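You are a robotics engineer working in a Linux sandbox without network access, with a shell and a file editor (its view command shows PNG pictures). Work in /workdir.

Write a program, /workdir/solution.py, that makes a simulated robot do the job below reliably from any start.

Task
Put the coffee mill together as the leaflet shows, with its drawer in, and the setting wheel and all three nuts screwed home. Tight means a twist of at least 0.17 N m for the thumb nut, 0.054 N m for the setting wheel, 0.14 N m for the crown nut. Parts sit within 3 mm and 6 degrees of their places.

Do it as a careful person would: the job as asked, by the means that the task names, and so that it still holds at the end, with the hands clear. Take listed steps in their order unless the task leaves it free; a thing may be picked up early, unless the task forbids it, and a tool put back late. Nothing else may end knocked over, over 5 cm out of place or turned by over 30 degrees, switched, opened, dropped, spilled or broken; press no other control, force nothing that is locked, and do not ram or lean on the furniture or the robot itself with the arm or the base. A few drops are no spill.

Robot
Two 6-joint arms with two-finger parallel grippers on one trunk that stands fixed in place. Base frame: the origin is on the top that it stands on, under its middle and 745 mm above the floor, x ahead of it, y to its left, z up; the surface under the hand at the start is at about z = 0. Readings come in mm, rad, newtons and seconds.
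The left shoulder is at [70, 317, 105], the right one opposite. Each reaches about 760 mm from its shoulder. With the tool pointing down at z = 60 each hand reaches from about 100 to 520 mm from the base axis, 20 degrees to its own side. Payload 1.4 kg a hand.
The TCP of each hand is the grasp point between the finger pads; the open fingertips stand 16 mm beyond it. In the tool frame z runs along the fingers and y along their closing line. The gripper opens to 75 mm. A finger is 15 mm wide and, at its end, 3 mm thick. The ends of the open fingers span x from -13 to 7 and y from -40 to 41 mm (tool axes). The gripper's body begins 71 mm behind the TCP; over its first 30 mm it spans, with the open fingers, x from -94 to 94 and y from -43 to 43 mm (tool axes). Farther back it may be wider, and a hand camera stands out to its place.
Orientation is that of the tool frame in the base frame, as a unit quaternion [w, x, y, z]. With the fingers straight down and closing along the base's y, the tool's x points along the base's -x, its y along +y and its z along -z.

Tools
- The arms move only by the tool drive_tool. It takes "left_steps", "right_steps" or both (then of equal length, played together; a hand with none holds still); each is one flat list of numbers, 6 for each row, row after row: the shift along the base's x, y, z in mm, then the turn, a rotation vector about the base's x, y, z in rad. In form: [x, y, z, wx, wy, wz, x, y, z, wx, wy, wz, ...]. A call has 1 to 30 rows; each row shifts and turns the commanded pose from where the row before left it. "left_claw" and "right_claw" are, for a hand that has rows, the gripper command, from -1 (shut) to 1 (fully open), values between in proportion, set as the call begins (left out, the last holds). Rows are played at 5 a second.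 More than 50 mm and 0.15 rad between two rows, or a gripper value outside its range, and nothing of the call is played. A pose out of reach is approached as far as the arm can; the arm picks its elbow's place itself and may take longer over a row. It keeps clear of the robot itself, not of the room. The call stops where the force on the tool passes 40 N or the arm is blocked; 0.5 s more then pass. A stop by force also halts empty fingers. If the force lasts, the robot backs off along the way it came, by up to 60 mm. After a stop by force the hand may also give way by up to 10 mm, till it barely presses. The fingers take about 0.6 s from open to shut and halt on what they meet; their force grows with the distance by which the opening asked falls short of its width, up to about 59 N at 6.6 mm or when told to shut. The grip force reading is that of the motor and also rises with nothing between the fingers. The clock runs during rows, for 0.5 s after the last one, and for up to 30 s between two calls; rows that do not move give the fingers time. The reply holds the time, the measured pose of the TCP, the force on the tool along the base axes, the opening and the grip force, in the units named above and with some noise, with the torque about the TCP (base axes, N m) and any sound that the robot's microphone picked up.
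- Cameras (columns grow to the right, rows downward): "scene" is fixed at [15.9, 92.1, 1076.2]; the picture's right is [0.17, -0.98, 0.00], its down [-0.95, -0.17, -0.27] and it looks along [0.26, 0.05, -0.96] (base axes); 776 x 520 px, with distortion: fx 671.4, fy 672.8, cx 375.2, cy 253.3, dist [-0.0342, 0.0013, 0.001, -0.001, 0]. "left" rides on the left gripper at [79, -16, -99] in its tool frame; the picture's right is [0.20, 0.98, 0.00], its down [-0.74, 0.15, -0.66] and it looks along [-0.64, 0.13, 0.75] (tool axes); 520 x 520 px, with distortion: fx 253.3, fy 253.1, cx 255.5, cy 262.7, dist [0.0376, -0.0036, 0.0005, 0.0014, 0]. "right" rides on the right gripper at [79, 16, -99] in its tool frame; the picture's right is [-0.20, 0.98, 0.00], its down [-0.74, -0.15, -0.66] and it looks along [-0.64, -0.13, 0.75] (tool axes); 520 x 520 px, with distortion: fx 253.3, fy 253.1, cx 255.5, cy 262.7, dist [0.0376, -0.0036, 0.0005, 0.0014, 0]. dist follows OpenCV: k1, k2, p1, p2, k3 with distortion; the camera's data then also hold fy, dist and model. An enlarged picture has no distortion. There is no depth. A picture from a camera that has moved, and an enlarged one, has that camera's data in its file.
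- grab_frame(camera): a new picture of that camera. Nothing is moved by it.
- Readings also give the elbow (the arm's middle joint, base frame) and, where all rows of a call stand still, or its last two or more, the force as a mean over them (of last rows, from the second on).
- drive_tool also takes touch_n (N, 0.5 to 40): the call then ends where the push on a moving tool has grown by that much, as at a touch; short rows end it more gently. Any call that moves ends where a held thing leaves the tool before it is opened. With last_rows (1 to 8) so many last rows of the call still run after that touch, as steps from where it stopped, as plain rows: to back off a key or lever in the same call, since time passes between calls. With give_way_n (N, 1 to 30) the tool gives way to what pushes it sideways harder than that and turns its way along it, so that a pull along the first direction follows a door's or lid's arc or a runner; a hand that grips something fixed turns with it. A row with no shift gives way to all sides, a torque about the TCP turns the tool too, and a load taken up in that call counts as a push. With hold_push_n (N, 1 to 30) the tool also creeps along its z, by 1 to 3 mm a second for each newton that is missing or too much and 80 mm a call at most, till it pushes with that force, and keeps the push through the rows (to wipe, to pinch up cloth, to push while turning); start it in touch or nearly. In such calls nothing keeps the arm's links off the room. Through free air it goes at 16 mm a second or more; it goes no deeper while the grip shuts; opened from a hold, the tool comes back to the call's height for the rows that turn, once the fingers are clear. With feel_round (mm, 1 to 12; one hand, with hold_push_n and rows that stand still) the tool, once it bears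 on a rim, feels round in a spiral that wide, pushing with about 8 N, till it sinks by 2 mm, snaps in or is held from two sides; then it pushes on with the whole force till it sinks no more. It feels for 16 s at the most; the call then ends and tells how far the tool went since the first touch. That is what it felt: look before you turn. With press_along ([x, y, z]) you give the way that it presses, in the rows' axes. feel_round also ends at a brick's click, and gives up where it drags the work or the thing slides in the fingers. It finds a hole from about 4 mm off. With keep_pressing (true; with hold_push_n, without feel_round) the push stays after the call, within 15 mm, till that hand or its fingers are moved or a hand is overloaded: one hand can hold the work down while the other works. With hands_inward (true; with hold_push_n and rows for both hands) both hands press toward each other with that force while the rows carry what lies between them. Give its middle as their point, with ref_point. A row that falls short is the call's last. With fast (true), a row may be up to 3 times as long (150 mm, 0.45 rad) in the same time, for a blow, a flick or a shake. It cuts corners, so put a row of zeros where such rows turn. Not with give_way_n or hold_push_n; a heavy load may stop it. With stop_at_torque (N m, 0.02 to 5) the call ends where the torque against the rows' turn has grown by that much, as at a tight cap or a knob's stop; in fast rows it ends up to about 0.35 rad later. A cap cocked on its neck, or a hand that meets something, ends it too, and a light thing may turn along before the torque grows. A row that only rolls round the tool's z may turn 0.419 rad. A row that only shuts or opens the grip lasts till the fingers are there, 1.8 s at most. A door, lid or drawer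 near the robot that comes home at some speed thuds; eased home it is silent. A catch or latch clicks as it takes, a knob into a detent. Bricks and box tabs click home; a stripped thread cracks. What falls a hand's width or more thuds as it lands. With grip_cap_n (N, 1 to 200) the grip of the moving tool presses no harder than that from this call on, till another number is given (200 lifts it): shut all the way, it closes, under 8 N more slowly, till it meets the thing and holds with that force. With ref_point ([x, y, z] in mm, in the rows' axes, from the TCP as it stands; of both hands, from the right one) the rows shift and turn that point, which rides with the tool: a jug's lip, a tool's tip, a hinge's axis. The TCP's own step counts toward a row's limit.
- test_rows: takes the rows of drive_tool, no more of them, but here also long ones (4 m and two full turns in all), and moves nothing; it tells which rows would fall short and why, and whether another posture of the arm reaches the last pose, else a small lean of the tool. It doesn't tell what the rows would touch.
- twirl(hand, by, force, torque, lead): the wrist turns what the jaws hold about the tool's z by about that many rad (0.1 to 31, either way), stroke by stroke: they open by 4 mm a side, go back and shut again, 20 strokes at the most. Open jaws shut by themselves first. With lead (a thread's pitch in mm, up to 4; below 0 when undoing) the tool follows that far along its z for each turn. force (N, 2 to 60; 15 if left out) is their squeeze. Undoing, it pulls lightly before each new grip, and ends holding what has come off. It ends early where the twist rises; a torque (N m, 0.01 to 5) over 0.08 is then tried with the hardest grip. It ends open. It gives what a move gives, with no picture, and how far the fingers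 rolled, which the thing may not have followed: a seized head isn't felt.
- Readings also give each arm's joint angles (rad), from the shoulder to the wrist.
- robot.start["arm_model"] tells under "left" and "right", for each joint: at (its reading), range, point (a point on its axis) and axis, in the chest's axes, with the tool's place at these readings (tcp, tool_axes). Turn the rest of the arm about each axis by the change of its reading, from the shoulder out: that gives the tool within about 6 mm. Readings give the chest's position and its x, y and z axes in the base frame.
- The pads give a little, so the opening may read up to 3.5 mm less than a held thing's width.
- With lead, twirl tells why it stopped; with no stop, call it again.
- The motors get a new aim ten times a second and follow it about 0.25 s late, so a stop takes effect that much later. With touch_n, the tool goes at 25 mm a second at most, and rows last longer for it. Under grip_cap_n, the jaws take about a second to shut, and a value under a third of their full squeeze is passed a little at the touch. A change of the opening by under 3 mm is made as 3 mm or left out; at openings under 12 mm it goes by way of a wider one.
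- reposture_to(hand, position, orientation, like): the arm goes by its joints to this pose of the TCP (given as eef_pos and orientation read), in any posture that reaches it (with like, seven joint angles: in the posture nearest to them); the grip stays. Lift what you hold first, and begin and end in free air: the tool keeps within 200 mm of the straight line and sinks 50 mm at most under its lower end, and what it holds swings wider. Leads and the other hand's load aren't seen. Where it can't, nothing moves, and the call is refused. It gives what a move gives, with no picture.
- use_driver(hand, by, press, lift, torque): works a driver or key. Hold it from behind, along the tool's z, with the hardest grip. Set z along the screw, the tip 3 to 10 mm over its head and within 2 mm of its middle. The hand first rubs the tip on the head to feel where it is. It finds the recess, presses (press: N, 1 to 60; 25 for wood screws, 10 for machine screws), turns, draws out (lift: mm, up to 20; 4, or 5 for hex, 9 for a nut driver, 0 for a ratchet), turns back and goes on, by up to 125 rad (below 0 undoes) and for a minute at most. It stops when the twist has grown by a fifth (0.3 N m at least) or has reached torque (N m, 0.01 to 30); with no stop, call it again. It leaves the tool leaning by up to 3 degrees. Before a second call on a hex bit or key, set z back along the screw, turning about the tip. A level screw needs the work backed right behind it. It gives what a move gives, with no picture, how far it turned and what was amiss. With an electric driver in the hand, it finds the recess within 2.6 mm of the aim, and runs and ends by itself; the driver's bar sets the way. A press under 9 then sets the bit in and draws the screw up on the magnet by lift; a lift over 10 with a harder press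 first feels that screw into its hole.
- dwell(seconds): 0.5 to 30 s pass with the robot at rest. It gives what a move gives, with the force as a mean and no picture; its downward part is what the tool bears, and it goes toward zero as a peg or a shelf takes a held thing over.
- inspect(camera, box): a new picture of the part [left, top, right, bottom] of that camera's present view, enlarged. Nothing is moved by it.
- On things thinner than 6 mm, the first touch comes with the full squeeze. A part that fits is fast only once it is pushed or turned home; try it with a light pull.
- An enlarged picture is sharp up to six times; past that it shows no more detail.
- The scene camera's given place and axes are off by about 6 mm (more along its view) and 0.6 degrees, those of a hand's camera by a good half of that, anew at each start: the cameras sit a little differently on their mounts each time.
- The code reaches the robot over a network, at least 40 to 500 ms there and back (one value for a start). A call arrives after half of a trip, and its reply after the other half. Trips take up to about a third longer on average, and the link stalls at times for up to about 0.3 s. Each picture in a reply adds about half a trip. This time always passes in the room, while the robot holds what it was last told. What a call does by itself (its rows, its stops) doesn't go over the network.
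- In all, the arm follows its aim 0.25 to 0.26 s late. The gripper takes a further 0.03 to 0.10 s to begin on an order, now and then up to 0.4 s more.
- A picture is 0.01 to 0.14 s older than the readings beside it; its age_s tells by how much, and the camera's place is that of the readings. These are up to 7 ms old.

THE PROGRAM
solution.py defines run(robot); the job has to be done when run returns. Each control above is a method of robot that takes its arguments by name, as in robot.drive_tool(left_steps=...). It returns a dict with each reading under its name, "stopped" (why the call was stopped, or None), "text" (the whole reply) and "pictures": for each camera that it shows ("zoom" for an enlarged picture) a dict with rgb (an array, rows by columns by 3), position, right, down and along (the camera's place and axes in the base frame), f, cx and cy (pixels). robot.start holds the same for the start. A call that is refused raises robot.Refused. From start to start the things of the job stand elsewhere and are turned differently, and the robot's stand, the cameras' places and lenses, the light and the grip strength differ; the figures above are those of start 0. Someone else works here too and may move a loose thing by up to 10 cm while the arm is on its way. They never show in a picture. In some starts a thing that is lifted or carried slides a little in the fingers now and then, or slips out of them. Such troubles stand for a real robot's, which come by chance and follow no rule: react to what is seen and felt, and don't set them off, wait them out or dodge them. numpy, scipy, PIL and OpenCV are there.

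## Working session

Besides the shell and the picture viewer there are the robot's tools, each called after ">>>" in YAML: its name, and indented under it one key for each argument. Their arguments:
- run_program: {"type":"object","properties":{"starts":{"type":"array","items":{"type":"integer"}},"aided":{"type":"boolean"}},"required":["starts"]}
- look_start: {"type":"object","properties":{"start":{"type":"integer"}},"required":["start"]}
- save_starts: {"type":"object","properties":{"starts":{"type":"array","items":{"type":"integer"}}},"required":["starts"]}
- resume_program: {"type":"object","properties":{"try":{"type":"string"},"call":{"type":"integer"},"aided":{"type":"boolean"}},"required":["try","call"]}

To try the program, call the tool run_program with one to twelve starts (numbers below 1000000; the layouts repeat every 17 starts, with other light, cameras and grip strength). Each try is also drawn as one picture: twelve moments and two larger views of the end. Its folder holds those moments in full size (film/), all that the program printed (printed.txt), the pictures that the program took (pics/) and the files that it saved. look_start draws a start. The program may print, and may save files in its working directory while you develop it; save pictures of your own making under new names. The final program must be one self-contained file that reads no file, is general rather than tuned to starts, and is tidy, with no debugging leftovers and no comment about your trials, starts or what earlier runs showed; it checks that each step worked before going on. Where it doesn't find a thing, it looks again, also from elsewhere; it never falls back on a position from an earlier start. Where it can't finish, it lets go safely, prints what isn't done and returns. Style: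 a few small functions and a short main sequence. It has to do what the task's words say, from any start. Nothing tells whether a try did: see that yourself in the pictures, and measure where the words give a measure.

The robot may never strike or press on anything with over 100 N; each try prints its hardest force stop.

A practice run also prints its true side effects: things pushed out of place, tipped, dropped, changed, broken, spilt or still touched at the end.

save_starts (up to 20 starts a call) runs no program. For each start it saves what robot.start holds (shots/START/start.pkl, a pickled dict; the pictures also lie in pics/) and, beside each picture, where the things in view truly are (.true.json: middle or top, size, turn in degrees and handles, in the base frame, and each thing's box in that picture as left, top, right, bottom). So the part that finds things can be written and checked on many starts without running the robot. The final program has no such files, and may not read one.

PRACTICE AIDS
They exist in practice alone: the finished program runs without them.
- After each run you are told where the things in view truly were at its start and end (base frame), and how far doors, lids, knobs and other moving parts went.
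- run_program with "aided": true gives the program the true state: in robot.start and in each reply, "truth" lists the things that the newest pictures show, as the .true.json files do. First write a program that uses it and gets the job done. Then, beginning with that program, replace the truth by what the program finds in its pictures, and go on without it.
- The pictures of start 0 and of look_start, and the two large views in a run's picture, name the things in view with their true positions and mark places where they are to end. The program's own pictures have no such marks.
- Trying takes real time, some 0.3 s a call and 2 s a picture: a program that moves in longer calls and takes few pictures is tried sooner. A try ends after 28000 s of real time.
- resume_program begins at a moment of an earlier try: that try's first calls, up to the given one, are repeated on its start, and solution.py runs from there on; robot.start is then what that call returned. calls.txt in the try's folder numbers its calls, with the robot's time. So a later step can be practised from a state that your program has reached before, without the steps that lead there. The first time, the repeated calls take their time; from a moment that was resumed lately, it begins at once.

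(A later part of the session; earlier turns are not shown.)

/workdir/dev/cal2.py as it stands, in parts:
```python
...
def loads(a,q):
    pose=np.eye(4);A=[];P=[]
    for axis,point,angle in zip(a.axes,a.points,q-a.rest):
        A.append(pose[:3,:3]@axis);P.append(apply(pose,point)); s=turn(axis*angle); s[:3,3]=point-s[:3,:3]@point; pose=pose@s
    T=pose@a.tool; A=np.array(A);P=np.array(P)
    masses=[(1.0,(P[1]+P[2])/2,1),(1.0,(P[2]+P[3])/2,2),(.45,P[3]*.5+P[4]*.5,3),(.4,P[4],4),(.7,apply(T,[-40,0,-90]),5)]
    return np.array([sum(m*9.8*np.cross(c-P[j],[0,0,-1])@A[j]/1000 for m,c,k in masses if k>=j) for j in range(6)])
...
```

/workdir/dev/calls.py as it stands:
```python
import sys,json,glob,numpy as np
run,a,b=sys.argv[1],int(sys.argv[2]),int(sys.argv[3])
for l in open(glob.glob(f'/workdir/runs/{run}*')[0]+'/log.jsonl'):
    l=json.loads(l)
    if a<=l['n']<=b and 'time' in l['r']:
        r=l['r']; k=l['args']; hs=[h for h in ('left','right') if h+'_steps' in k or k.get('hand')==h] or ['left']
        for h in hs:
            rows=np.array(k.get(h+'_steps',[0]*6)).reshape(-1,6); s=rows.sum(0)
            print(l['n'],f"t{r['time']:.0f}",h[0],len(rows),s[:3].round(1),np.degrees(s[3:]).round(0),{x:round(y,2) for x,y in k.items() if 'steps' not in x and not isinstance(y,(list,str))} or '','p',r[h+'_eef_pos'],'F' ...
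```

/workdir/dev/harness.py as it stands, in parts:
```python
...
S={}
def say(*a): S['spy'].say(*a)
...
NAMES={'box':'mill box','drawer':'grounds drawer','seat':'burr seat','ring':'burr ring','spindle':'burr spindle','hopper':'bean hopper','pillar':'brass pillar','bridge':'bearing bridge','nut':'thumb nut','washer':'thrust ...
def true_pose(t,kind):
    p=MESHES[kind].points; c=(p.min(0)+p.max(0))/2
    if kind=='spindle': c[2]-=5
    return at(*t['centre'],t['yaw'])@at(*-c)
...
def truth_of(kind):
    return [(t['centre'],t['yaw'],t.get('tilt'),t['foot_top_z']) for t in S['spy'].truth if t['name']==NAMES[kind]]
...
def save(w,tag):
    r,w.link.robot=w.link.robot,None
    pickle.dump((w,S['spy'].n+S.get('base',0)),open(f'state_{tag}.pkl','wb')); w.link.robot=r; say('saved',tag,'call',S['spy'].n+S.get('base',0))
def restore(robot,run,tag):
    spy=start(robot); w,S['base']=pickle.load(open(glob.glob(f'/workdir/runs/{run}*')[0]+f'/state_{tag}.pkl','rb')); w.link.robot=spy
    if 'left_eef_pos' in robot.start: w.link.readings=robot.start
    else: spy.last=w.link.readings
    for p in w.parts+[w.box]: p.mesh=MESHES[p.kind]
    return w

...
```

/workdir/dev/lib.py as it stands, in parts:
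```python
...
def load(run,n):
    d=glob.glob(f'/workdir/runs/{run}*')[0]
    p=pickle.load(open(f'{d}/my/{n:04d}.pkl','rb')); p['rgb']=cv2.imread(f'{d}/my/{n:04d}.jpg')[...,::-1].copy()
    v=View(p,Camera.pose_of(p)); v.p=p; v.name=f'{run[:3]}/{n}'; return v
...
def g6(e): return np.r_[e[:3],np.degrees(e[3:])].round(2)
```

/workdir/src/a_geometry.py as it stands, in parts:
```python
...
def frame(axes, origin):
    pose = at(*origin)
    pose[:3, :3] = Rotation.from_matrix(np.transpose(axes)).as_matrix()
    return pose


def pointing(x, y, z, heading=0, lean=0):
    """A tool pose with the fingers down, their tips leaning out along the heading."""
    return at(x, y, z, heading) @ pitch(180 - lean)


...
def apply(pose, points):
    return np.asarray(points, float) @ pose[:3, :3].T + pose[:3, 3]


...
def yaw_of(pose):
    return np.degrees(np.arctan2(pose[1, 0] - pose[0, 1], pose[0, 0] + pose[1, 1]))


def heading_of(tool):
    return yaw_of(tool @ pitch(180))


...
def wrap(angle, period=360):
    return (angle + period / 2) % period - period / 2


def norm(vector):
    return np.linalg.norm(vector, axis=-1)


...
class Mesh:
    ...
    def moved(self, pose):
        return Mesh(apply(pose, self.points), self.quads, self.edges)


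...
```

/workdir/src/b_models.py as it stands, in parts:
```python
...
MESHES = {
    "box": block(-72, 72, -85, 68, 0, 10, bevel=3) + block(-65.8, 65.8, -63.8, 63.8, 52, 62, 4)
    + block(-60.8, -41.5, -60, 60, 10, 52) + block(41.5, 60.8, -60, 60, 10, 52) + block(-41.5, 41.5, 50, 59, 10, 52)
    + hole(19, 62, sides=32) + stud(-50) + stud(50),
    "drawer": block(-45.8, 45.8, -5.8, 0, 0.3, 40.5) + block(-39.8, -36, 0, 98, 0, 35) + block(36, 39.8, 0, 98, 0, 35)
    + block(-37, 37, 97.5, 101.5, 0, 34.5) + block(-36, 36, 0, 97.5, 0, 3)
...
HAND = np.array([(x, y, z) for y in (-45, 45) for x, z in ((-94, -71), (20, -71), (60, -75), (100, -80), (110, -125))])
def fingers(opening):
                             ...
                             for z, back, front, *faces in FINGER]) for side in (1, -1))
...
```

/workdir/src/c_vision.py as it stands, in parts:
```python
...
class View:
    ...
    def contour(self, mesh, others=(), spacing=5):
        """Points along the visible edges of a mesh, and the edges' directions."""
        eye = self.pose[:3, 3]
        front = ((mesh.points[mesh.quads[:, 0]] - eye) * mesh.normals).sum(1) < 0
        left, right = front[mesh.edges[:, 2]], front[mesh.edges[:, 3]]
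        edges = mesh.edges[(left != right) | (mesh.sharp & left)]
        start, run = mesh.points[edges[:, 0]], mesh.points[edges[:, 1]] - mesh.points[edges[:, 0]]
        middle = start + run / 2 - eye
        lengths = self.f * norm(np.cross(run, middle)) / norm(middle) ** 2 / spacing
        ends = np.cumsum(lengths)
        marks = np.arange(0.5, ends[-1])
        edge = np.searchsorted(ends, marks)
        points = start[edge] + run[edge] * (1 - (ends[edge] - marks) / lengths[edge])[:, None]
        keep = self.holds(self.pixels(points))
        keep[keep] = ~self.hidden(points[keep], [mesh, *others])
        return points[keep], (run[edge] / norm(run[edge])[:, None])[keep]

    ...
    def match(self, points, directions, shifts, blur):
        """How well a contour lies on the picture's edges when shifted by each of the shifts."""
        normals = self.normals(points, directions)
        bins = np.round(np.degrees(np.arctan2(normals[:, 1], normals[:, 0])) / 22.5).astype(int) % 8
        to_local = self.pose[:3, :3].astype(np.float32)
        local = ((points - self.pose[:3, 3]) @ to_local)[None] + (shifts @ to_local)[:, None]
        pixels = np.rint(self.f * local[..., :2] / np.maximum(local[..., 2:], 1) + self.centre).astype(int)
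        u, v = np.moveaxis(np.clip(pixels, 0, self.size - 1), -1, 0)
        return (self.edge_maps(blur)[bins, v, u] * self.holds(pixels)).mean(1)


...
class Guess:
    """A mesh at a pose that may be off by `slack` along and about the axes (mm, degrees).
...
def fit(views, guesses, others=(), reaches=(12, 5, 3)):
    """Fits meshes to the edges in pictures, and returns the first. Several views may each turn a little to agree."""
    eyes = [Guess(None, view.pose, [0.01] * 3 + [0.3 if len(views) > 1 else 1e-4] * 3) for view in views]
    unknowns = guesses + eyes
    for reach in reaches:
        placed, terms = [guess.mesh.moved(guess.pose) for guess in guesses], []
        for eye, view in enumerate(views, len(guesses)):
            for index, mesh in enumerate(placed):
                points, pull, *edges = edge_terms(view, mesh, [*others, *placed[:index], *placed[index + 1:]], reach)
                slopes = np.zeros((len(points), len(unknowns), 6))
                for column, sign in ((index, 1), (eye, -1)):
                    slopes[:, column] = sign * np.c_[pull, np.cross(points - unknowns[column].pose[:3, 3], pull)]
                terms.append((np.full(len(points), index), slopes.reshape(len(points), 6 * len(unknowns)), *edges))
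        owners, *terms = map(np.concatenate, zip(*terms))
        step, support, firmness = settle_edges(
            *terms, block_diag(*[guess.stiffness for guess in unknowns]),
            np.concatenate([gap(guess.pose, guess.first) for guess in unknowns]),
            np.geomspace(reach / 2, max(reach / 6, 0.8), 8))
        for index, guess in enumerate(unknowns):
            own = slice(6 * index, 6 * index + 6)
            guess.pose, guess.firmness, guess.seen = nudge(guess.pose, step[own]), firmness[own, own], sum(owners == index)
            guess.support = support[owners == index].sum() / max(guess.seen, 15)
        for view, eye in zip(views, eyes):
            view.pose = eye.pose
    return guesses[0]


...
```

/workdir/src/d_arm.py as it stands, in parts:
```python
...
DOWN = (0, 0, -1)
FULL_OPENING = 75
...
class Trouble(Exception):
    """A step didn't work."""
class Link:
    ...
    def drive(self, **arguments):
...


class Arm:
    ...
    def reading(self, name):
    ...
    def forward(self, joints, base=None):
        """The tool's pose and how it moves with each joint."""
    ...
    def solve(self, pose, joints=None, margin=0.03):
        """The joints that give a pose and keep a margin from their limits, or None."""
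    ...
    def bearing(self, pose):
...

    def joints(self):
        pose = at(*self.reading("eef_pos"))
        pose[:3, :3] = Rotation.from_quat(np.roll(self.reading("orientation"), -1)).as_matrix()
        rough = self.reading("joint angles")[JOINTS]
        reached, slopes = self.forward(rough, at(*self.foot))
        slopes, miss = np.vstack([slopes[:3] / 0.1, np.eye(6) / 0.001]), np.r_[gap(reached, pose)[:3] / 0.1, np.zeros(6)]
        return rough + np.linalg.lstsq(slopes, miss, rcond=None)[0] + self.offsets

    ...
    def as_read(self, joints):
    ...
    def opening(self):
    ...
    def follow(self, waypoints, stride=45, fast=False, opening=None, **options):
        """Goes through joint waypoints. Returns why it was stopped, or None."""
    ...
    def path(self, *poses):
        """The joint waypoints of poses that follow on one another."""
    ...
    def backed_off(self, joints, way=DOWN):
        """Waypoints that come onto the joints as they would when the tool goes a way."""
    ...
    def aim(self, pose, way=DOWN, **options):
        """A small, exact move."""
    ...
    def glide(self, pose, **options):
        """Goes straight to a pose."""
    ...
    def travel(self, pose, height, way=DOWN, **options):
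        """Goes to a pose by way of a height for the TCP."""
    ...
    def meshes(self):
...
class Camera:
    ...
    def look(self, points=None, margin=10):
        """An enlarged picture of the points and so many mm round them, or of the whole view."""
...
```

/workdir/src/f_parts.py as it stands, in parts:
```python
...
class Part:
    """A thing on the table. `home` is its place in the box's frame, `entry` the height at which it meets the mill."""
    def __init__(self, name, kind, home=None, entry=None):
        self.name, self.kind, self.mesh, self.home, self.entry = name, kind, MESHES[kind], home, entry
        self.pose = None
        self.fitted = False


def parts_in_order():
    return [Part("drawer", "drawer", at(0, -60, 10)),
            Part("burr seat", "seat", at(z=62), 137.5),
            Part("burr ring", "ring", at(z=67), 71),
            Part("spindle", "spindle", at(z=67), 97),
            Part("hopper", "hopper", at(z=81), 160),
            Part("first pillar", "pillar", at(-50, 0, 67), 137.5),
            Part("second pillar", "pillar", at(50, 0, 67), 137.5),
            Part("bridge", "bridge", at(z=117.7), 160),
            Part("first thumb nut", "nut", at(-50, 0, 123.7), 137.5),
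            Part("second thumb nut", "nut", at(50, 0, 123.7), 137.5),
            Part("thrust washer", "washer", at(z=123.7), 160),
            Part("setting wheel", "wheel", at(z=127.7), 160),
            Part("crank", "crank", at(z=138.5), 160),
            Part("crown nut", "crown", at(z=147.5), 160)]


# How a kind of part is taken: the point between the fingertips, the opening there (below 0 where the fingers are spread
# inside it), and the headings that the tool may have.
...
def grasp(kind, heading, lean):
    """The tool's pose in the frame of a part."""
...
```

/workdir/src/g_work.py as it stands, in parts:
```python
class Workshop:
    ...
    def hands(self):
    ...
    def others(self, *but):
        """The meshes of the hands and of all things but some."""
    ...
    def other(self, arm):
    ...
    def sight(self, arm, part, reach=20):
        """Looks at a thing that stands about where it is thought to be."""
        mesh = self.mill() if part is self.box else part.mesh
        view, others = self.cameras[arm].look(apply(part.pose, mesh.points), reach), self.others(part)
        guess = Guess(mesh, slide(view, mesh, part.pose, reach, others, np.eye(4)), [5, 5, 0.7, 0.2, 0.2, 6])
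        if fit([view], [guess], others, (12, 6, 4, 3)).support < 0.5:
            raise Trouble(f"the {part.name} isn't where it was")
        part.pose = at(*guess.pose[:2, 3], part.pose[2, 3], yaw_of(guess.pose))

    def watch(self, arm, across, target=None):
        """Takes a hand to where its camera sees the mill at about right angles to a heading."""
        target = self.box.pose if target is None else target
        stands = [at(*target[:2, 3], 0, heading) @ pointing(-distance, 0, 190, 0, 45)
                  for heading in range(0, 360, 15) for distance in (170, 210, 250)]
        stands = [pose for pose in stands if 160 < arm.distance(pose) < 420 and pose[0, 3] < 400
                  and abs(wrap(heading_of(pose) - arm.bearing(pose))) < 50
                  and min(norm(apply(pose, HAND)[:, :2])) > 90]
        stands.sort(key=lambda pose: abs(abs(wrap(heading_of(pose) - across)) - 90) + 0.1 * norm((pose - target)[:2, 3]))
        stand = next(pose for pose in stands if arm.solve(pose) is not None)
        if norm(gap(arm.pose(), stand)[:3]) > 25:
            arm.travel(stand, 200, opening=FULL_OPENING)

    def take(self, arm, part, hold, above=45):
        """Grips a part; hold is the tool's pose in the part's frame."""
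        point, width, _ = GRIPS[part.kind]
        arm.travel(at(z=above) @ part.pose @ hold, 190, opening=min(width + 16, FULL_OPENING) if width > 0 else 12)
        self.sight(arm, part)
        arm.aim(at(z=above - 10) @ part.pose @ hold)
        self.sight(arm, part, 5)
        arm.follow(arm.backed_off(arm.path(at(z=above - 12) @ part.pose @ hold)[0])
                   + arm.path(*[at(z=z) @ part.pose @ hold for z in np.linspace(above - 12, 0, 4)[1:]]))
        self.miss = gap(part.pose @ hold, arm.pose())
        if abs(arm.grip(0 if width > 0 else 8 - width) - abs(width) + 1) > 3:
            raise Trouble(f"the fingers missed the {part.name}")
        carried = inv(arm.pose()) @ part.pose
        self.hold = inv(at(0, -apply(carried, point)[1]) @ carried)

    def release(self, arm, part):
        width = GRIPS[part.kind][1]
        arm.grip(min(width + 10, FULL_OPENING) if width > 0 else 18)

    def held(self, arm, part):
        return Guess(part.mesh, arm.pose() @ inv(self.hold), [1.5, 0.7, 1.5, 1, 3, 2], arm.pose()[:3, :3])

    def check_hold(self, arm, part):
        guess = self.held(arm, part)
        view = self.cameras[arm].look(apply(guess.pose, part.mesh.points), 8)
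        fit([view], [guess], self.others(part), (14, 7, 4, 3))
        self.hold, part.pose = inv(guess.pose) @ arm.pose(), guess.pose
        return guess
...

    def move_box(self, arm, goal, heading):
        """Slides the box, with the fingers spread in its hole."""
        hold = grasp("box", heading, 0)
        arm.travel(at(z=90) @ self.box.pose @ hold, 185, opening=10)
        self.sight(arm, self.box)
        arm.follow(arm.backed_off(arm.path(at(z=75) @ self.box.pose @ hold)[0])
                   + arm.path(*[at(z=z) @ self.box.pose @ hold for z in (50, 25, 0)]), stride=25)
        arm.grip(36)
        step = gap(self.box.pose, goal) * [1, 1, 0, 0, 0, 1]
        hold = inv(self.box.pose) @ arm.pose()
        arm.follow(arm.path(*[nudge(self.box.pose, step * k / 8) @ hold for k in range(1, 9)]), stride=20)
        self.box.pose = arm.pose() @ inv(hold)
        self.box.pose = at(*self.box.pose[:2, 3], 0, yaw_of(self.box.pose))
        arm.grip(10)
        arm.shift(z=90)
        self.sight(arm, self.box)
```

View /workdir/v/a.png

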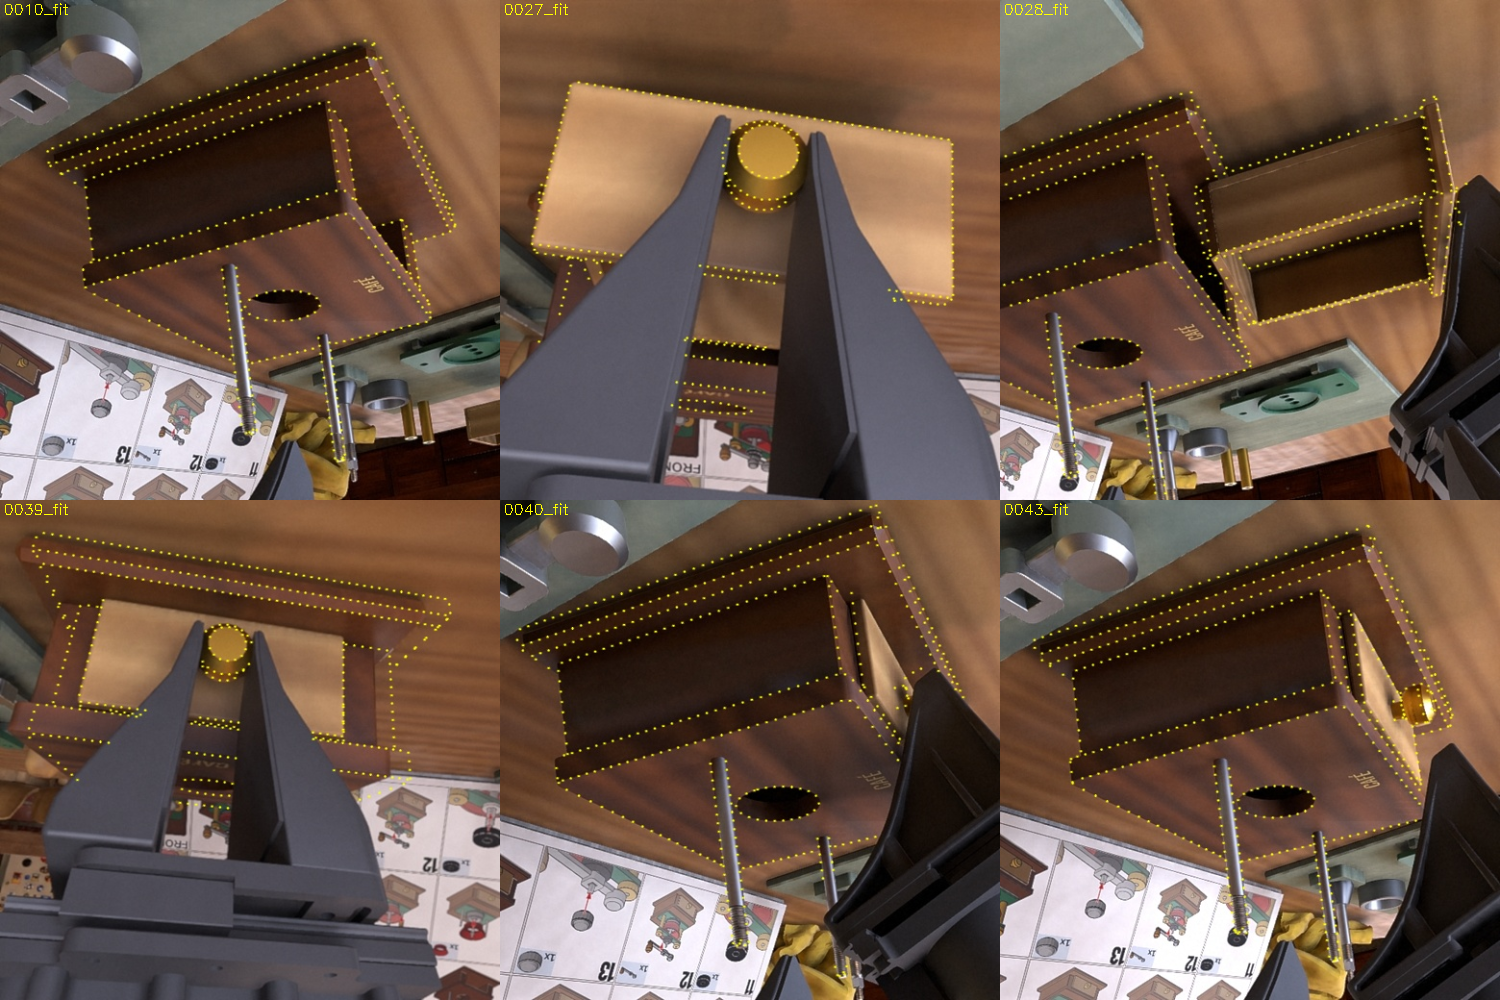

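```bash
cd /workdir && python3 - <<'E'
s=open('src/c_vision.py').read()
s=s.replace('''    """Fits meshes to the edges in pictures, and returns the first. Several views may each turn a little to agree."""
    eyes = [Guess(None, view.pose, [0.01] * 3 + [0.3 if len(views) > 1 else 1e-4] * 3) for view in views]
''','''    """Fits meshes to the edges in pictures, and returns the first. Further views move a little to agree with the first."""
    eyes = [Guess(None, view.pose, [1e-3] * 6 if view is views[0] else [2, 2, 2, 0.3, 0.3, 0.3]) for view in views]
''')
s=s.replace('* self.holds(pixels)).mean(1)','* self.holds(pixels)).sum(1)')
s=s.replace("        ends = np.cumsum(lengths)\n        marks = np.arange(0.5, ends[-1])","        ends = np.cumsum(lengths)\n        marks = np.arange(0.5, min(ends[-1], 9000))")
open('src/c_vision.py','w').write(s)

s=open('src/f_parts.py').read()
i=s.index('# How a kind')
s=s[:i]+'''class Grip:
    """How a kind of part is taken.

    point: where the fingertips take it; width: their opening there, below 0 where they are spread inside it;
    headings: those the tool may have in the part's frame; symmetry: the turn after which the part looks the same;
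    leans: those of the tool, the best first; drop: how far over its place it is let go.
    """

    def __init__(self, point, width, headings=range(0, 360, 15), symmetry=15, leans=(15, 20, 25), drop=1.0):
        self.point, self.width, self.headings, self.symmetry = point, width, headings, symmetry
        self.leans, self.drop = leans, drop

    def hold(self, heading, lean):
        """The tool's pose in the frame of the part."""
        x, y, z = self.point
        return pointing(x, y, z + 0.06 * lean, heading, lean) @ at(-1, 0, -12)


GRIPS = {"box": Grip((0, 0, 57), -30, (90, 270), 360, (0, 10, 20)),
         "drawer": Grip((0, -22, 19), 18, (90,), 360, (25,)),
         "seat": Grip((0, 0, 4.5), 62, (0, 180), 180, (10,), 2),
         "ring": Grip((0, 0, 11), 52, leans=(12, 18)),
         "spindle": Grip((0, 0, 46), 10, range(0, 360, 90), 90),
         "hopper": Grip((0, 0, 6), -34, drop=3),
         "pillar": Grip((0, 0, 40), 14, drop=12),
         "bridge": Grip((0, 0, 3), 20, (0, 180), 180),
         "nut": Grip((0, 0, 6.5), 25),
         "washer": Grip((0, 0, 4), 22),
         "wheel": Grip((0, 0, 5.5), 34),
         "crank": Grip((0, 0, 5), 20, (0, 180), 360),
         "crown": Grip((0, 0, 7), 22)}
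'''
s=s.replace('        self.pose = None\n','        self.grip, self.pose = GRIPS.get(kind), None\n')
open('src/f_parts.py','w').write(s)

s=open('src/g_work.py').read()
i=s.index('    def watch('); j=s.index('    def move_box')
s=s[:i]+'''    def watch(self, arm, across, target=None):
        """Takes a hand to where its camera sees the mill at about right angles to a heading."""
        target = self.box.pose if target is None else target
        stands = [at(*target[:2, 3], 0, heading) @ pointing(-distance, 0, 190, 0, 45)
                  for heading in range(0, 360, 15) for distance in (170, 210, 250)]
        stands = [pose for pose in stands if 160 < arm.distance(pose) < 420 and pose[0, 3] < 400
                  and abs(wrap(heading_of(pose) - arm.bearing(pose))) < 50
                  and min(norm(apply(pose, HAND)[:, :2])) > 90]
        stands.sort(key=lambda pose: abs(abs(wrap(heading_of(pose) - across)) - 90) + 0.1 * norm((pose - target)[:2, 3]))
        stand = next(pose for pose in stands if arm.solve(pose) is not None)
        if norm(gap(arm.pose(), stand)[:3]) > 25:
            arm.travel(stand, 200, opening=FULL_OPENING)
        self.sight(arm, self.box)
        self.skew = np.eye(4)

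    def clear(self, points, margin, *but):
        """Whether points keep a margin from the trunk, the leaflet and all things but some."""
        if norm(points[:, :2]).min() < 50 + margin:
            return False
        for thing in [self.box, *self.boards, *self.parts]:
            if thing not in but and not thing.fitted:
                corners, local = (self.mill() if thing is self.box else thing.mesh).points, apply(inv(thing.pose), points)
                if ((local > corners.min(0) - margin) & (local < corners.max(0) + margin)).all(1).any():
                    return False
        return True

    def holds(self, arm, part, pose):
        """The ways in which an arm can take a part that lies at a pose, the best first."""
        grip = part.grip
        outline = np.vstack([HAND, fingers(abs(grip.width) + 16).points])
        for lean in grip.leans:
            holds = [grip.hold(heading, lean) for heading in grip.headings]
            for hold in sorted(holds, key=lambda hold: arm.spin(pose @ hold)):
                if (arm.reaches(pose @ hold, at(z=45) @ pose @ hold)
                        and self.clear(apply(pose @ hold, outline), 5, part, *self.boards)):
                    yield hold

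    def places(self, arm, part, hold):
        """The part's places in the box's frame that the arm reaches with a hold, the best first."""
        places = [part.home @ at(yaw=yaw) for yaw in range(0, 360, part.grip.symmetry)]
        if part.kind == "ring":
            places = [part.home @ at(yaw=yaw - heading_of(hold)) for yaw in (0, 180)]
        for place in sorted(places, key=lambda place: arm.spin(self.box.pose @ place @ hold)):
            if arm.reaches(self.box.pose @ place @ hold, self.box.pose @ part.over(place) @ hold):
                yield place

    def take(self, arm, part, hold, above=45):
        """Grips a part and lifts it; hold is the tool's pose in the part's frame."""
        width = part.grip.width
        arm.travel(at(z=above) @ part.pose @ hold, 190, opening=min(width + 16, FULL_OPENING) if width > 0 else 12)
        self.sight(arm, part)
        arm.aim(at(z=above - 10) @ part.pose @ hold)
        self.sight(arm, part, 5)
        arm.follow(arm.backed_off(arm.path(at(z=above - 12) @ part.pose @ hold)[0])
                   + arm.path(*[at(z=z) @ part.pose @ hold for z in np.linspace(above - 12, 0, 4)[1:]]))
        self.miss = gap(part.pose @ hold, arm.pose())
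        if abs(arm.grip(0 if width > 0 else 8 - width) - abs(width) + 1) > 3:
            raise Trouble(f"the fingers missed the {part.name}")
        carried = inv(arm.pose()) @ part.pose
        self.hold = inv(at(0, -apply(carried, part.grip.point)[1]) @ carried)
        arm.shift(z=50)
        self.check_hold(arm, part)

    def release(self, arm, part):
        width = part.grip.width
        arm.grip(min(width + 10, FULL_OPENING) if width > 0 else 22)

    def held(self, arm, part):
        return Guess(part.mesh, arm.pose() @ inv(self.hold), [1.5, 0.7, 1.5, 1, 3, 2], arm.pose()[:3, :3])

    def check_hold(self, arm, part):
        guess = self.held(arm, part)
        view = self.cameras[arm].look(apply(guess.pose, part.mesh.points), 8)
        fit([view], [guess], self.others(part), (14, 7, 4, 3))
        self.hold, part.pose = inv(guess.pose) @ arm.pose(), guess.pose
        return guess

    def compare(self, arm, part, around=None):
        """Looks at the held part and the mill with both hands, closely where points of the mill are given.

        Returns the part's pose in the box's frame.
        """
        held, mill, watcher = self.held(arm, part), self.mill(), self.cameras[self.other(arm)]
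        points = np.vstack([apply(held.pose, part.mesh.points), apply(self.box.pose, mill.points if around is None else around)])
        own, side = self.cameras[arm].look(points), watcher.look(apply(inv(self.skew), points))
        side.pose = self.skew @ side.pose
        if around is None:
            hand, stand = part.mesh.moved(held.pose) + arm.meshes()[0], mill.moved(self.box.pose)
            shifts = np.mgrid[-9:10:1.5, -9:10:1.5, -6:7:1.5].reshape(3, -1).T
            score = (own.match(*own.contour(stand, [hand, *self.hands()], 9), shifts, 3)
                     + side.match(*side.contour(hand, [stand, *watcher.arm.meshes()], 9), -shifts, 3))
            shift = at(*shifts[score.argmax()])
            self.box.pose, side.pose = shift @ self.box.pose, shift @ side.pose
        box = Guess(mill, self.box.pose, [1.5, 1.5, 1, 0.2, 0.2, 1])
        fit([own, side], [held, box], self.others(part, self.box), (12, 6, 4, 3))
        self.skew = side.pose @ inv(watcher.pose())
        self.hold, part.pose, self.box.pose = inv(held.pose) @ arm.pose(), held.pose, box.pose
        return inv(box.pose) @ held.pose

    def steer(self, arm, part, place, around, way=DOWN, tolerance=0.4):
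        """Brings the held part to a place in the box's frame; it is to go on a way from there."""
        for attempt in range(9):
            seen = self.compare(arm, part, around if attempt else None)
            if part.grip.symmetry == 15:
                place = at(*place[:3, 3], yaw_of(seen))
            miss = gap(place, seen)
            if attempt and norm(np.cross(miss[:3], way)) < tolerance and abs(miss[:3] @ way) < 2 and norm(miss[3:]) < 0.015:
                return seen
            arm.aim(self.box.pose @ place @ self.hold, self.box.pose[:3, :3] @ way)
        return self.compare(arm, part, around)

    def present(self, arm, part, place):
        """Brings the held part over its place, in line with it."""
        over = part.over(place)
        self.watch(self.other(arm), heading_of(self.box.pose @ place @ self.hold))
        arm.travel(self.box.pose @ at(z=5) @ over @ self.hold, 215)
        around = apply(over, part.mesh.points * [1, 1, 0] - [0, 0, 20])
        return self.steer(arm, part, over, around), around

    def put_on(self, arm, part, place):
        seen, around = self.present(arm, part, place)
        for z in (part.entry - 6, place[2, 3] + part.grip.drop):
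            z = max(z, place[2, 3] + part.grip.drop)
            goal = at(z=z - seen[2, 3]) @ arm.pose()
            arm.glide(goal, stride=10)
            seen = self.compare(arm, part, around)
        self.release(arm, part)
        arm.shift(z=min(60, 195 - arm.pose()[2, 3]))
        part.fitted = True

'''+s[j:]
s=s.replace('hold = grasp("box", heading, 0)','hold = self.box.grip.hold(heading, 0)')
s=s.replace('''part.pose = at(*guess.pose[:2, 3], part.pose[2, 3], yaw_of(guess.pose))''','''part.pose = at(*guess.pose[:2, 3], 0 if part is self.box else part.pose[2, 3], yaw_of(guess.pose))''')
open('src/g_work.py','w').write(s)

s=open('src/f_parts.py').read()
s=s.replace('''        self.fitted = False
''','''        self.fitted = False

    def over(self, place):
        """Where the part is lined up before it goes to a place."""
        return at(0, -112, 3) @ place if self.kind == "drawer" else at(z=self.entry + 4 - place[2, 3]) @ place
''',1)
s=s.replace('Part("spindle", "spindle", at(z=67), 97)','Part("spindle", "spindle", at(z=67), 78)')
open('src/f_parts.py','w').write(s)

s=open('src/d_arm.py').read()
s=s.replace('''    def joints(self):''','''    def spin(self, pose):
        return abs(wrap(heading_of(pose) - self.bearing(pose)))

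    def reaches(self, *poses):
        return all(self.spin(pose) < 95 and 140 < self.distance(pose) < 620 and self.solve(pose, margin=0.06) is not None
                   for pose in poses)

    def joints(self):''')
open('src/d_arm.py','w').write(s)
s=open('dev/harness.py').read()
s=s.replace("    for p in w.parts+[w.box]: p.mesh=MESHES[p.kind]\n","    for p,q in zip(w.parts+[w.box]+w.boards,parts_in_order()+[Part('box','box')]+[Part('board','board')]*2): p.mesh,p.grip,p.home,p.entry=q.mesh,q.grip,q.home,q.entry\n")
s+='''
def rel_truth(kind):
    T=S['spy'].truth; b=[t for t in T if t['name']=='mill box']
    if not b: return None
    B=true_pose(b[0],'box'); B[2,3]=0
    return [(apply(inv(B),true_pose(t,kind)[:3,3]).round(1).tolist(),wrap(t['yaw']-b[0]['yaw']),t.get('tilt'),t['foot_top_z']) for t in T if t['name']==NAMES[kind]]
'''
open('dev/harness.py','w').write(s)
E
cat > solution.py <<'E'
import sys; sys.path.insert(0,'/workdir/dev')
from harness import *
def run(robot):
    w=restore(robot,'015','drawer'); L,R=w.arms
    for p in w.parts[1:4]:
        hold,place=next((h,q) for h in w.holds(L,p,p.pose) for q in w.places(L,p,h))
        say('==',p.name,heading_of(hold),yaw_of(place))
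        w.take(L,p,hold); say('miss',g6(w.miss),L.opening())
        w.put_on(L,p,place); w.sight(R,w.box); say(rel_truth(p.kind),truth_of('box'))
        save(w,p.kind)
E
grep -n "spindle" src/b_models.py; cat shots/9/pics/*scene.true.json | python3 -c "
import json,sys
T=json.load(sys.stdin); T=T if isinstance(T,list) else T['things']
for t in T:
    if 'spindle' in t['name'] or 'leaf' in t['name'] or 'board' in t['name'] or 'shirt' in t['name']: print(t)"
```

```text
24:    "spindle": lathe((0, 0), (15, 0), (8, 19), (4.95, 19), (4.95, 71.5), (0, 71.5), sides=24)
{'name': 'burr spindle', 'centre': [426.0, 374.0, 64.0], 'size': [30.0, 30.0, 103.0], 'yaw': -87.0, 'tilt': 0, 'foot_top_z': [12.0, 115.0], 'box': [228, 306, 252, 334]}
{'name': 'crank board', 'centre': [343.0, -105.0, 8.0], 'size': [240.0, 270.0, 16.0], 'yaw': -89.0, 'tilt': 0, 'foot_top_z': [0.0, 16.0], 'box': [388, 106, 588, 289]}
```

>>> resume_program:
  try: "015_start9"
  call: 88
  aided: true

```text
start 9: the program ran to its end; ended at 302 s after 110 calls; force stops 0; side effects: none; picture: runs/016_start9/film.png
truly, at the start (base frame, mm): mill box middle [298.0, 214.0, 69.0], turned -80.0 degrees; grounds drawer middle [275.0, 508.0, 29.0], turned -87.0 degrees; burr seat middle [288.0, 375.0, 21.0], turned 3.0 degrees; burr ring middle [417.0, 449.0, 18.0], turned -87.0 degrees; burr spindle middle [426.0, 374.0, 64.0], turned -87.0 degrees; bean hopper middle [424.0, -169.0, 24.0], turned -89.0 degrees; brass pillar middle [417.0, 551.0, 33.0], turned -87.0 degrees; brass pillar middle [419.0, 506.0, 33.0], turned -87.0 degrees; bearing bridge middle [392.0, -79.0, 19.0], turned 1.0 degrees; thrust washer middle [257.0, -81.0, 18.0], turned -89.0 degrees; mill crank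 middle [330.0, -17.0, 34.0], turned 1.0 degrees; thumb nut middle [243.0, -142.0, 14.0], turned -89.0 degrees; thumb nut middle [244.0, -197.0, 14.0], turned -89.0 degrees; setting wheel middle [308.0, -136.0, 13.0], turned -89.0 degrees; crown nut middle [309.0, -196.0, 17.0], turned -89.0 degrees; crank board middle [343.0, -105.0, 8.0], turned -89.0 degrees
truly, at the end (base frame, mm): mill box middle [292.0, 104.0, 69.0], turned -99.0 degrees; grounds drawer middle [277.0, 107.0, 31.0], turned -100.0 degrees; burr seat middle [300.0, 103.0, 67.0], turned -100.0 degrees; burr ring middle [300.0, 103.0, 79.0], turned -169.0 degrees; burr spindle middle [300.0, 103.0, 111.0], turned -101.0 degrees; bean hopper middle [424.0, -169.0, 24.0], turned -89.0 degrees; brass pillar middle [417.0, 551.0, 33.0], turned -87.0 degrees; brass pillar middle [419.0, 506.0, 33.0], turned -87.0 degrees; bearing bridge middle [392.0, -79.0, 19.0], turned 1.0 degrees; thrust washer middle [257.0, -81.0, 18.0], turned -89.0 degrees; mill crank middle [330.0, -17.0, 34.0], turned 1.0 degrees; thumb nut middle [243.0, -142.0, 14.0], turned -89.0 degrees; thumb nut middle [244.0, -197.0, 14.0], turned -89.0 degrees; setting wheel middle [308.0, -136.0, 13.0], turned -89.0 degrees; crank board middle [343.0, -105.0, 8.0], turned -89.0 degrees; leaflet middle [604.0, 189.0, 133.0], turned -90.0 degrees
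```

```bash
cd /workdir && cat runs/016_start9/out.txt | cut -c1-190
```

```text
[0 t=165] == burr seat 0.0 0.0
[2 t=170]   fit sight [2]  seat 0.74/542 (293.3,379.4,16.6 yaw 2.6 tilt 0.2)[ 0.2 -0.2 -0.6 -0.  -0.2  0.1]
[4 t=172]   fit sight [4]  seat 0.72/697 (293.7,379.0,15.6 yaw 2.5 tilt 0.1)[ 1.7  0.4 -1.6 -0.  -0.1 -0.1]
[8 t=178]   fit check_hold [8]  seat 0.71/713 (292.2,377.8,56.5 yaw 2.4 tilt 1.0)[ 0.5  0.5 -1.7 -0.2 -0.1 -0.1]
[8 t=178] miss [-0.48 -0.64 -0.11  0.09 -0.08  0.09] 61.4
[10 t=181]   fit sight [10]  - 0.84/777 (306.0,106.1,1.8 yaw -99.8 tilt 0.2)[-0.5 -1.1  1.4 -0.  -0.2 -0.1]
[13 t=187]   fit compare [12, 13]  seat 0.76/699 [-0.1 -0.4 -0.4  0.1 -0.4 -0.2] - 0.77/1225 [-0.4  0.4  2.  -0.2 -0.1  0.2] [ 0.  0. -0.] [-0.2  0.1  0.2]
[13 t=187]     seen (-3.46,2.17,148.6) yaw -0.3 tilt 0.4
[16 t=190]   fit compare [15, 16]  seat 0.73/1098 [0.  0.4 0.5 0.2 0.1 0.3] - 0.79/522 [ 0.2 -0.3  0.4  0.1 -0.1  0. ] [-0.  0. -0.] [ 0.1  0.1 -0. ]
[16 t=190]     seen (-0.32,-0.36,140.8) yaw -0.1 tilt 0.4
[19 t=193]   fit compare [18, 19]  seat 0.75/1094 [-0.   0.   0.1  0.  -0.   0. ] - 0.80/519 [-0.2  0.   0.2  0.   0.  -0.1] [-0. -0.  0.] [ 0. -0.  0.]
[19 t=193]     seen (0.39,0.32,141.5) yaw 0.3 tilt 0.1
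[22 t=196]   fit compare [21, 22]  seat 0.74/1100 [ 0. -0.  0. -0. -0. -0.] - 0.80/514 [ 0.2  0.4 -0.   0.  -0.  -0. ] [-0.  0.  0.] [ 0. -0. -0.]
[22 t=196]     seen (0.12,-0.37,141.4) yaw -0.2 tilt 0.2
[25 t=198]   fit compare [24, 25]  seat 0.75/1125 [-0.  -0.  -0.1 -0.   0.1 -0. ] - 0.77/571 [ 0.  -0.3 -0.2  0.1  0.1 -0.1] [-0. -0. -0.] [0. 0. 0.]
[25 t=198]     seen (-0.26,-0.56,132.0) yaw -0.1 tilt 0.3
[28 t=202]   fit compare [27, 28]  seat 0.82/899 [-0.1 -0.1  0.  -3.7  0.8 -0.2] - 0.85/656 [ 1.  -0.7 -0.2  0.1 -0.   0. ] [ 0.  0. -0.] [-0.   0.1 -0.1]
[28 t=202]     seen (-0.05,-0.49,70.4) yaw -0.2 tilt 5.2
[31 t=206]   fit sight [31]  - 0.82/967 (306.0,106.6,1.6 yaw -99.8 tilt 0.2)[-0.3 -0.8  0.8 -0.  -0.  -0.2]
[31 t=206] [([0.7, -0.3, 63.2], -1.0, 0, [62.0, 71.0])] [([292.0, 104.0, 69.0], -99.0, 0, [0.0, 138.0])]
[31 t=206] saved seat call 119
[31 t=206] == burr ring 90.0 -90.0
[33 t=212]   fit sight [33]  ring 0.76/564 (422.7,454.9,8.3 yaw -87.4 tilt 0.4)[-0.3 -0.   0.3  0.  -0.4  0.1]
[35 t=214]   fit sight [35]  ring 0.77/819 (422.6,454.5,8.2 yaw -87.4 tilt 0.3)[-0.2 -0.1  0.2 -0.  -0.3 -0. ]
[39 t=221]   fit check_hold [39]  ring 0.74/670 (417.5,453.7,42.3 yaw -87.3 tilt 2.1)[ 0.4  0.5  0.4 -0.2 -0.2 -0. ]
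[39 t=221] miss [ 0.49 -1.28  1.84  0.27 -0.16  0.21] 51.0
[40 t=221]   fit sight [40]  - 0.82/997 (306.0,106.4,1.6 yaw -99.8 tilt 0.2)[-0.7 -1.   1.6  0.1 -0.2  0. ]
[41 t=226]    >> drive_tool None left hand out of reach, approached as far as the arm can: row 15 (row 15: joint 4 at its end (1 is at the shoulder); short by 16.0 mm and 0.087 rad)
[43 t=226]   fit compare [42, 43]  ring 0.89/320 [-0.  -0.2 -0.3  0.2  0.1  0.1] - 0.80/1581 [-0.2 -0.6 -1.  -0.  -0.2 -0.1] [-0.  0. -0.] [-0.   0.1  0. ]
[43 t=226]     seen (-62.63,49.14,197.0) yaw -68.6 tilt 5.5
[46 t=230]   fit compare [45, 46]  ring 0.68/779 [-0.1  0.6  0.5  0.1  0.1  0.1] - 0.59/1248 [ 1.2 -1.2  0.6 -0.1  0.1 -0.4] [ 0. -0. -0.] [-0.1  0.  -0.1]
[46 t=230]     seen (0.68,-6.19,82.4) yaw -68.5 tilt 1.0
[49 t=232]   fit compare [48, 49]  ring 0.85/777 [ 0.1 -0.2  0.  -0.7 -0.2  0.4] - 0.69/1272 [ 1.1 -0.8  0.1  0.   0.1  0.1] [ 0. -0. -0.] [-0.1  0.3 -0. ]
[49 t=232]     seen (-0.25,-0.43,69.3) yaw -68.3 tilt 0.0
[52 t=235]   fit compare [51, 52]  ring 0.75/803 [-0.1  0.3  0.2  0.2  0.1 -0.1] - 0.68/1257 [ 0.2  0.4  0.  -0.1 -0.1  0.2] [0. 0. 0.] [-0.2 -0.  -0. ]
[52 t=235]     seen (0.11,-0.06,73.0) yaw -68.4 tilt 0.7
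[55 t=238]   fit compare [54, 55]  ring 0.82/818 [ 0.  -0.2 -0.1 -0.  -0.  -0. ] - 0.67/1273 [-0.  -0.2 -0.2  0.   0.  -0.1] [-0. -0.  0.] [ 0.   0.1 -0.1]
[55 t=238]     seen (-0.62,-0.09,69.5) yaw -68.2 tilt 0.5
[58 t=240]   fit compare [57, 58]  ring 0.86/764 [ 0.  -0.2 -0.1 -0.1 -0.   0. ] - 0.68/1266 [ 0.2  0.  -0.1  0.  -0.   0.1] [-0.  0. -0.] [-0.  0. -0.]
[58 t=240]     seen (-0.18,-0.30,68.9) yaw -68.3 tilt 0.4
[61 t=245]   fit sight [61]  - 0.79/984 (305.7,106.5,1.6 yaw -99.8 tilt 0.2)[-0.6 -0.6  0.6  0.1 -0.1  0.2]
[61 t=245] [([0.7, -0.3, 69.0], -70.0, 0, [68.0, 89.0])] [([292.0, 104.0, 69.0], -99.0, 0, [0.0, 138.0])]
[61 t=245] saved ring call 149
[61 t=245] == spindle 90.0 0.0
[63 t=250]   fit sight [63]  spindle 0.66/251 (430.6,378.2,23.2 yaw -87.2 tilt 0.2)[-0.8 -0.4  0.7 -0.1  0.1  0.4]
[65 t=252]   fit sight [65]  spindle 0.64/342 (430.4,378.2,23.4 yaw -86.8 tilt 0.1)[-0.8 -0.2  1.  -0.1  0.1  0.3]
[69 t=257]   fit check_hold [69]  spindle 0.70/259 (427.4,379.6,66.9 yaw -86.9 tilt 1.2)[ 0.5  0.5  0.9 -0.   0.4 -0.1]
[69 t=257] miss [-0.51 -0.43  3.15  0.42 -0.9  -0.37] 9.0
[71 t=261]   fit sight [71]  - 0.78/913 (305.9,106.1,1.0 yaw -99.6 tilt 0.3)[ 0.3 -1.5  1.   0.1 -0.2  0.2]
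[74 t=265]   fit compare [73, 74]  spindle 0.71/187 [ 0.4 -0.3 -0.6 -0.2  0.3  0.3] - 0.76/1676 [-0.4 -0.5 -0.  -0.2  0.2  0.1] [ 0. -0. -0.] [-0.3  0.4  0.1]
[74 t=265]     seen (-1.74,-1.10,87.5) yaw 0.2 tilt 0.6
[77 t=268]   fit compare [76, 77]  spindle 0.61/293 [ 0.4  0.1 -0.6  0.2  0.7  0.8] - 0.76/1469 [-0.4 -0.2  0.6 -0.2  0.3  0.2] [ 0. -0. -0.] [ 0.  -0.2  0.2]
[77 t=268]     seen (0.18,0.14,81.6) yaw 0.8 tilt 0.6
[80 t=271]   fit compare [79, 80]  spindle 0.60/289 [-0.1 -0.  -0.4  0.   0.4  0.4] - 0.75/1452 [-0.1  0.1  0.3  0.   0.1  0.1] [ 0. -0. -0.] [0.  0.1 0.1]
[80 t=271]     seen (0.03,1.31,80.9) yaw 0.1 tilt 0.3
[83 t=274]   fit compare [82, 83]  spindle 0.61/291 [ 0.   0.   0.2 -0.  -0.2 -0. ] - 0.76/1457 [ 0.  -0.2  0.2  0.   0.  -0. ] [-0.  0.  0.] [ 0.1 -0.  -0. ]
[83 t=274]     seen (-0.28,0.53,80.8) yaw -0.1 tilt 0.1
[86 t=277]   fit compare [85, 86]  spindle 0.64/306 [-0.1  0.  -0.4  0.1  0.6 -0.2] - 0.76/1442 [-0.1 -0.  -0.   0.   0.   0. ] [-0. -0.  0.] [ 0. -0. -0.]
[86 t=277]     seen (1.00,-0.64,81.4) yaw -0.3 tilt 0.5
[89 t=280]   fit compare [88, 89]  spindle 0.63/302 [ 0.2 -0.  -0.1 -0.1 -0.3  0.5] - 0.77/1438 [-0.4  0.1 -0.2 -0.   0.   0. ] [ 0. -0.  0.] [-0.  0. -0.]
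[89 t=280]     seen (-0.84,-1.90,81.5) yaw 0.7 tilt 0.5
[92 t=283]   fit compare [91, 92]  spindle 0.61/292 [-0.   0.2  0.6  0.1 -0.4 -0.1] - 0.76/1449 [ 0.4 -0.2  0.2 -0.  -0.1 -0.1] [-0.  0. -0.] [ 0.  -0.1  0. ]
[92 t=283]     seen (0.74,1.85,83.2) yaw 0.2 tilt 0.9
[95 t=286]   fit compare [94, 95]  spindle 0.61/291 [-0.1 -0.1 -0.2 -0.   0.1  0. ] - 0.76/1456 [ 0.2  0.1 -0.1  0.  -0.   0. ] [-0.  0.  0.] [ 0.   0.  -0.1]
[95 t=286]     seen (-0.27,0.74,81.0) yaw -0.1 tilt 0.1
[98 t=289]   fit compare [97, 98]  spindle 0.62/298 [ 0.1 -0.  -0.2 -0.   0.   0.2] - 0.75/1445 [ 0.  -0.1  0.1 -0.  -0.   0. ] [ 0.  0. -0.] [0.1 0.  0. ]
[98 t=289]     seen (1.21,-0.29,82.0) yaw 0.1 tilt 0.2
[101 t=292]   fit compare [100, 101]  spindle 0.62/301 [ 0.8 -0.2  1.1 -0.3 -1.7 -0. ] - 0.77/1435 [-0.3  0.1 -0.5  0.   0.  -0. ] [ 0. -0. -0.] [-0.1 -0.   0. ]
[101 t=292]     seen (0.05,1.57,84.3) yaw 0.1 tilt 1.6
[104 t=294]   fit compare [103, 104]  spindle 0.67/282 [-0.8  0.2 -1.1  0.2  1.7  0.3] - 0.74/1498 [ 0.2  0.2  0.7  0.   0.  -0. ] [-0. -0.  0.] [ 0.   0.1 -0.1]
[104 t=294]     seen (-0.45,-0.30,71.3) yaw 0.4 tilt 0.3
[107 t=296]   fit compare [106, 107]  spindle 0.63/263 [-0.2  0.   0.   0.1  0.2 -0.4] - 0.73/1486 [-0.4 -0.3  0.1 -0.1  0.1 -0. ] [ 0. -0.  0.] [-0.1  0.1 -0.1]
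[107 t=296]     seen (-0.48,-0.30,68.4) yaw 0.1 tilt 0.5
[110 t=301]   fit sight [110]  - 0.77/912 (305.2,105.8,1.3 yaw -99.5 tilt 0.1)[ 2.2  2.8 -1.5  0.4 -0.8 -0.2]
[110 t=301] [([-0.3, -0.4, 69.5], -2.0, 0, [59.0, 162.0])] [([292.0, 104.0, 69.0], -99.0, 0, [0.0, 138.0])]
[110 t=301] saved spindle call 198
```

```bash
cd /workdir && python3 dev/calls.py 016 23 30 | cut -c1-170; cat > dev/t.py <<'E'
from lib import *
w,_=pickle.load(open('/workdir/runs/016_start9/state_ring.pkl','rb')); L=w.arms[0]
prev=None
for l in open('/workdir/runs/016_start9/log.jsonl'):
    l=json.loads(l)
    if 72<=l['n']<=99 and l['name']=='drive_tool':
        w.link.readings=l['r']; q=L.joints(); p=L.as_read(q)
        if prev is not None:
            rows=np.array(l['args']['left_steps']).reshape(-1,6); J=L.forward(q)[1]
            want=np.linalg.solve(J,rows.sum(0)); back=np.linalg.solve(J,rows[0])
            print(l['n'],'want',g6(rows.sum(0))[:3],'got',g6(gap(pp,p))[:3],'jerr',np.degrees(q-prev-want).round(2),'back',np.degrees(back).round(1))
        prev,pp=q,p
    if l['n']==73: print(l['r'].keys(), l['r']['text'][:600])
E
OPENBLAS_NUM_THREADS=1 python3 dev/t.py
```

```text
23 t198 l 1 [-0.2  0.1 -9.9] [ 0. -0. -0.]  p [295.5, 111.7, 148.0] F [0.1, -0.6, -1.0] T [0.06, -0.01, 0.05] w 61.4 58.5 
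26 t202 l 8 [ -1.4   0.5 -67.9] [ 0.  0. -0.]  p [295.2, 111.7, 86.0] F [1.2, -1.3, -0.1] T [0.02, 0.09, 0.03] w 61.4 58.9 
29 t204 l 1 [0. 0. 0.] [0. 0. 0.] {'left_claw': 0.92} p [294.3, 112.7, 84.3] F [-0.3, -0.6, 0.4] T [0.02, -0.01, 0.02] w 72.5 0.0 
30 t206 l 4 [ 1.3 -0.5 60. ] [-0. -0.  0.]  p [295.2, 113.0, 141.5] F [-3.0, 1.4, -2.2] T [-0.04, -0.01, -0.01] w 72.5 0.1 
dict_keys(['stopped', 'text', '1.52 times; it has an f, cx and cy of its own', 'truth']) 1.52 times; it has an f, cx and cy of its own
75 want [ 0.26 -1.37 -5.52] got [ 0.1  -1.61 -4.67] jerr [-0.01  0.11 -0.32  0.31 -0.05  0.21] back [ 1.1  1.1  0.3 -0.3  1.4  1.3]
78 want [-0.74  0.6   0.28] got [ 0.43  0.2  -0.2 ] jerr [ 0.11  0.25 -0.17 -0.1   0.32 -0.14] back [ 1.   0.7 -0.6  0.8  1.5  0.7]
81 want [-1.37  0.55  1.08] got [-0.71  0.43 -0.11] jerr [-0.08  0.22  0.04 -0.15 -0.08 -0.17] back [ 1.   1.  -1.2  1.5  1.4  1.4]
84 want [-0.38 -0.15  1.26] got [-1.32 -0.8   1.02] jerr [ 0.15 -0.39  0.49 -0.42 -0.08  0.12] back [ 1.   1.6 -1.9  2.   1.5  1.5]
87 want [0.35 0.62 0.45] got [-1.18  1.58 -0.12] jerr [-0.03  0.27 -0.23  0.7  -0.1   0.14] back [ 1.2  1.3 -1.4  1.5  2.1  1.8]
90 want [ 1.35 -0.74  0.47] got [ 2.82 -1.91  1.19] jerr [ 0.1  -0.05 -0.08 -0.35  0.27  0.27] back [ 0.9  1.4 -1.4  1.1  1.3  0.7]
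93 want [-0.83  0.88 -1.01] got [ 0.16  1.12 -1.98] jerr [-0.13  0.09  0.15 -0.3  -0.03 -0.33] back [ 0.7  1.9 -1.8  2.2  1.   1.1]
96 want [-0.86 -0.19  0.96] got [-1.68 -1.3   1.3 ] jerr [ 0.34 -0.15  0.09 -0.1   0.19  0.23] back [ 1.2  1.4 -1.6  1.8  1.8  1.7]
99 want [0.66 1.14 0.02] got [1.32 1.1  0.72] jerr [-0.17  0.26 -0.45  0.33 -0.18 -0.02] back [ 0.7  1.5 -1.6  1.7  1.3  1.1]
```

```bash
cd /workdir && cat > solution.py <<'E'
import sys; sys.path.insert(0,'/workdir/dev')
from harness import *
def run(robot):
    w=restore(robot,'016','ring'); L,R=w.arms
    L.travel(w.box.pose@pointing(0,0,175,60,15),190)
    def rows(path):
        q=L.joints(); P=[L.as_read(q+d) for d in [0*q]+list(path)]
        w.link.drive(left_steps=np.array([gap(a,b) for a,b in zip(P,P[1:])]).ravel().tolist())
    B=BACK_OFF*np.array([1,1,-1,1,1,1]); Z=0*B
    S_={'A':[B,B,Z],'A+still':[B,B,Z,Z,Z,Z],'2x':[2*B,2*B,B,Z],'slow':[1.5*B,1.5*B]+[B*k for k in (1.2,.9,.6,.3,0)],'ease':[1.5*B,1.5*B]+[B*k for k in (.7,.35,.17,.07,0)],
        'dither':[B*k for k in (1,-.9,.8,-.7,.6,-.5,.4,-.3,.2,0)],'small':[.6*B,.6*B,.3*B,Z]}
    for name,path in S_.items():
        Q=[];P=[]
        for k in range(9):
            rows(path); Q.append(L.joints()); P.append(L.reading('eef_pos'))
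        rows([Z]*5); creep=L.reading('eef_pos')-P[-1]
        say(name,'pos sd',np.std(P[1:],0).round(2),'mean',np.mean(P[1:],0).round(1),'joint sd',np.degrees(np.std(Q[1:],0)).round(2),'creep',creep)
    for j in (0,1,2,3,4):
        rows(S_['slow']); q0=L.joints(); o=[]
        for sgn in [-1]*6+[1]*10:
            d=Z.copy(); d[j]=sgn*np.sign(B[j])*np.radians(.1); rows([d]); o.append(np.degrees(L.joints()-q0)[j]*np.sign(B[j]))
        say('joint',j,np.round(o,2))
E
```

```text
(no output)
```

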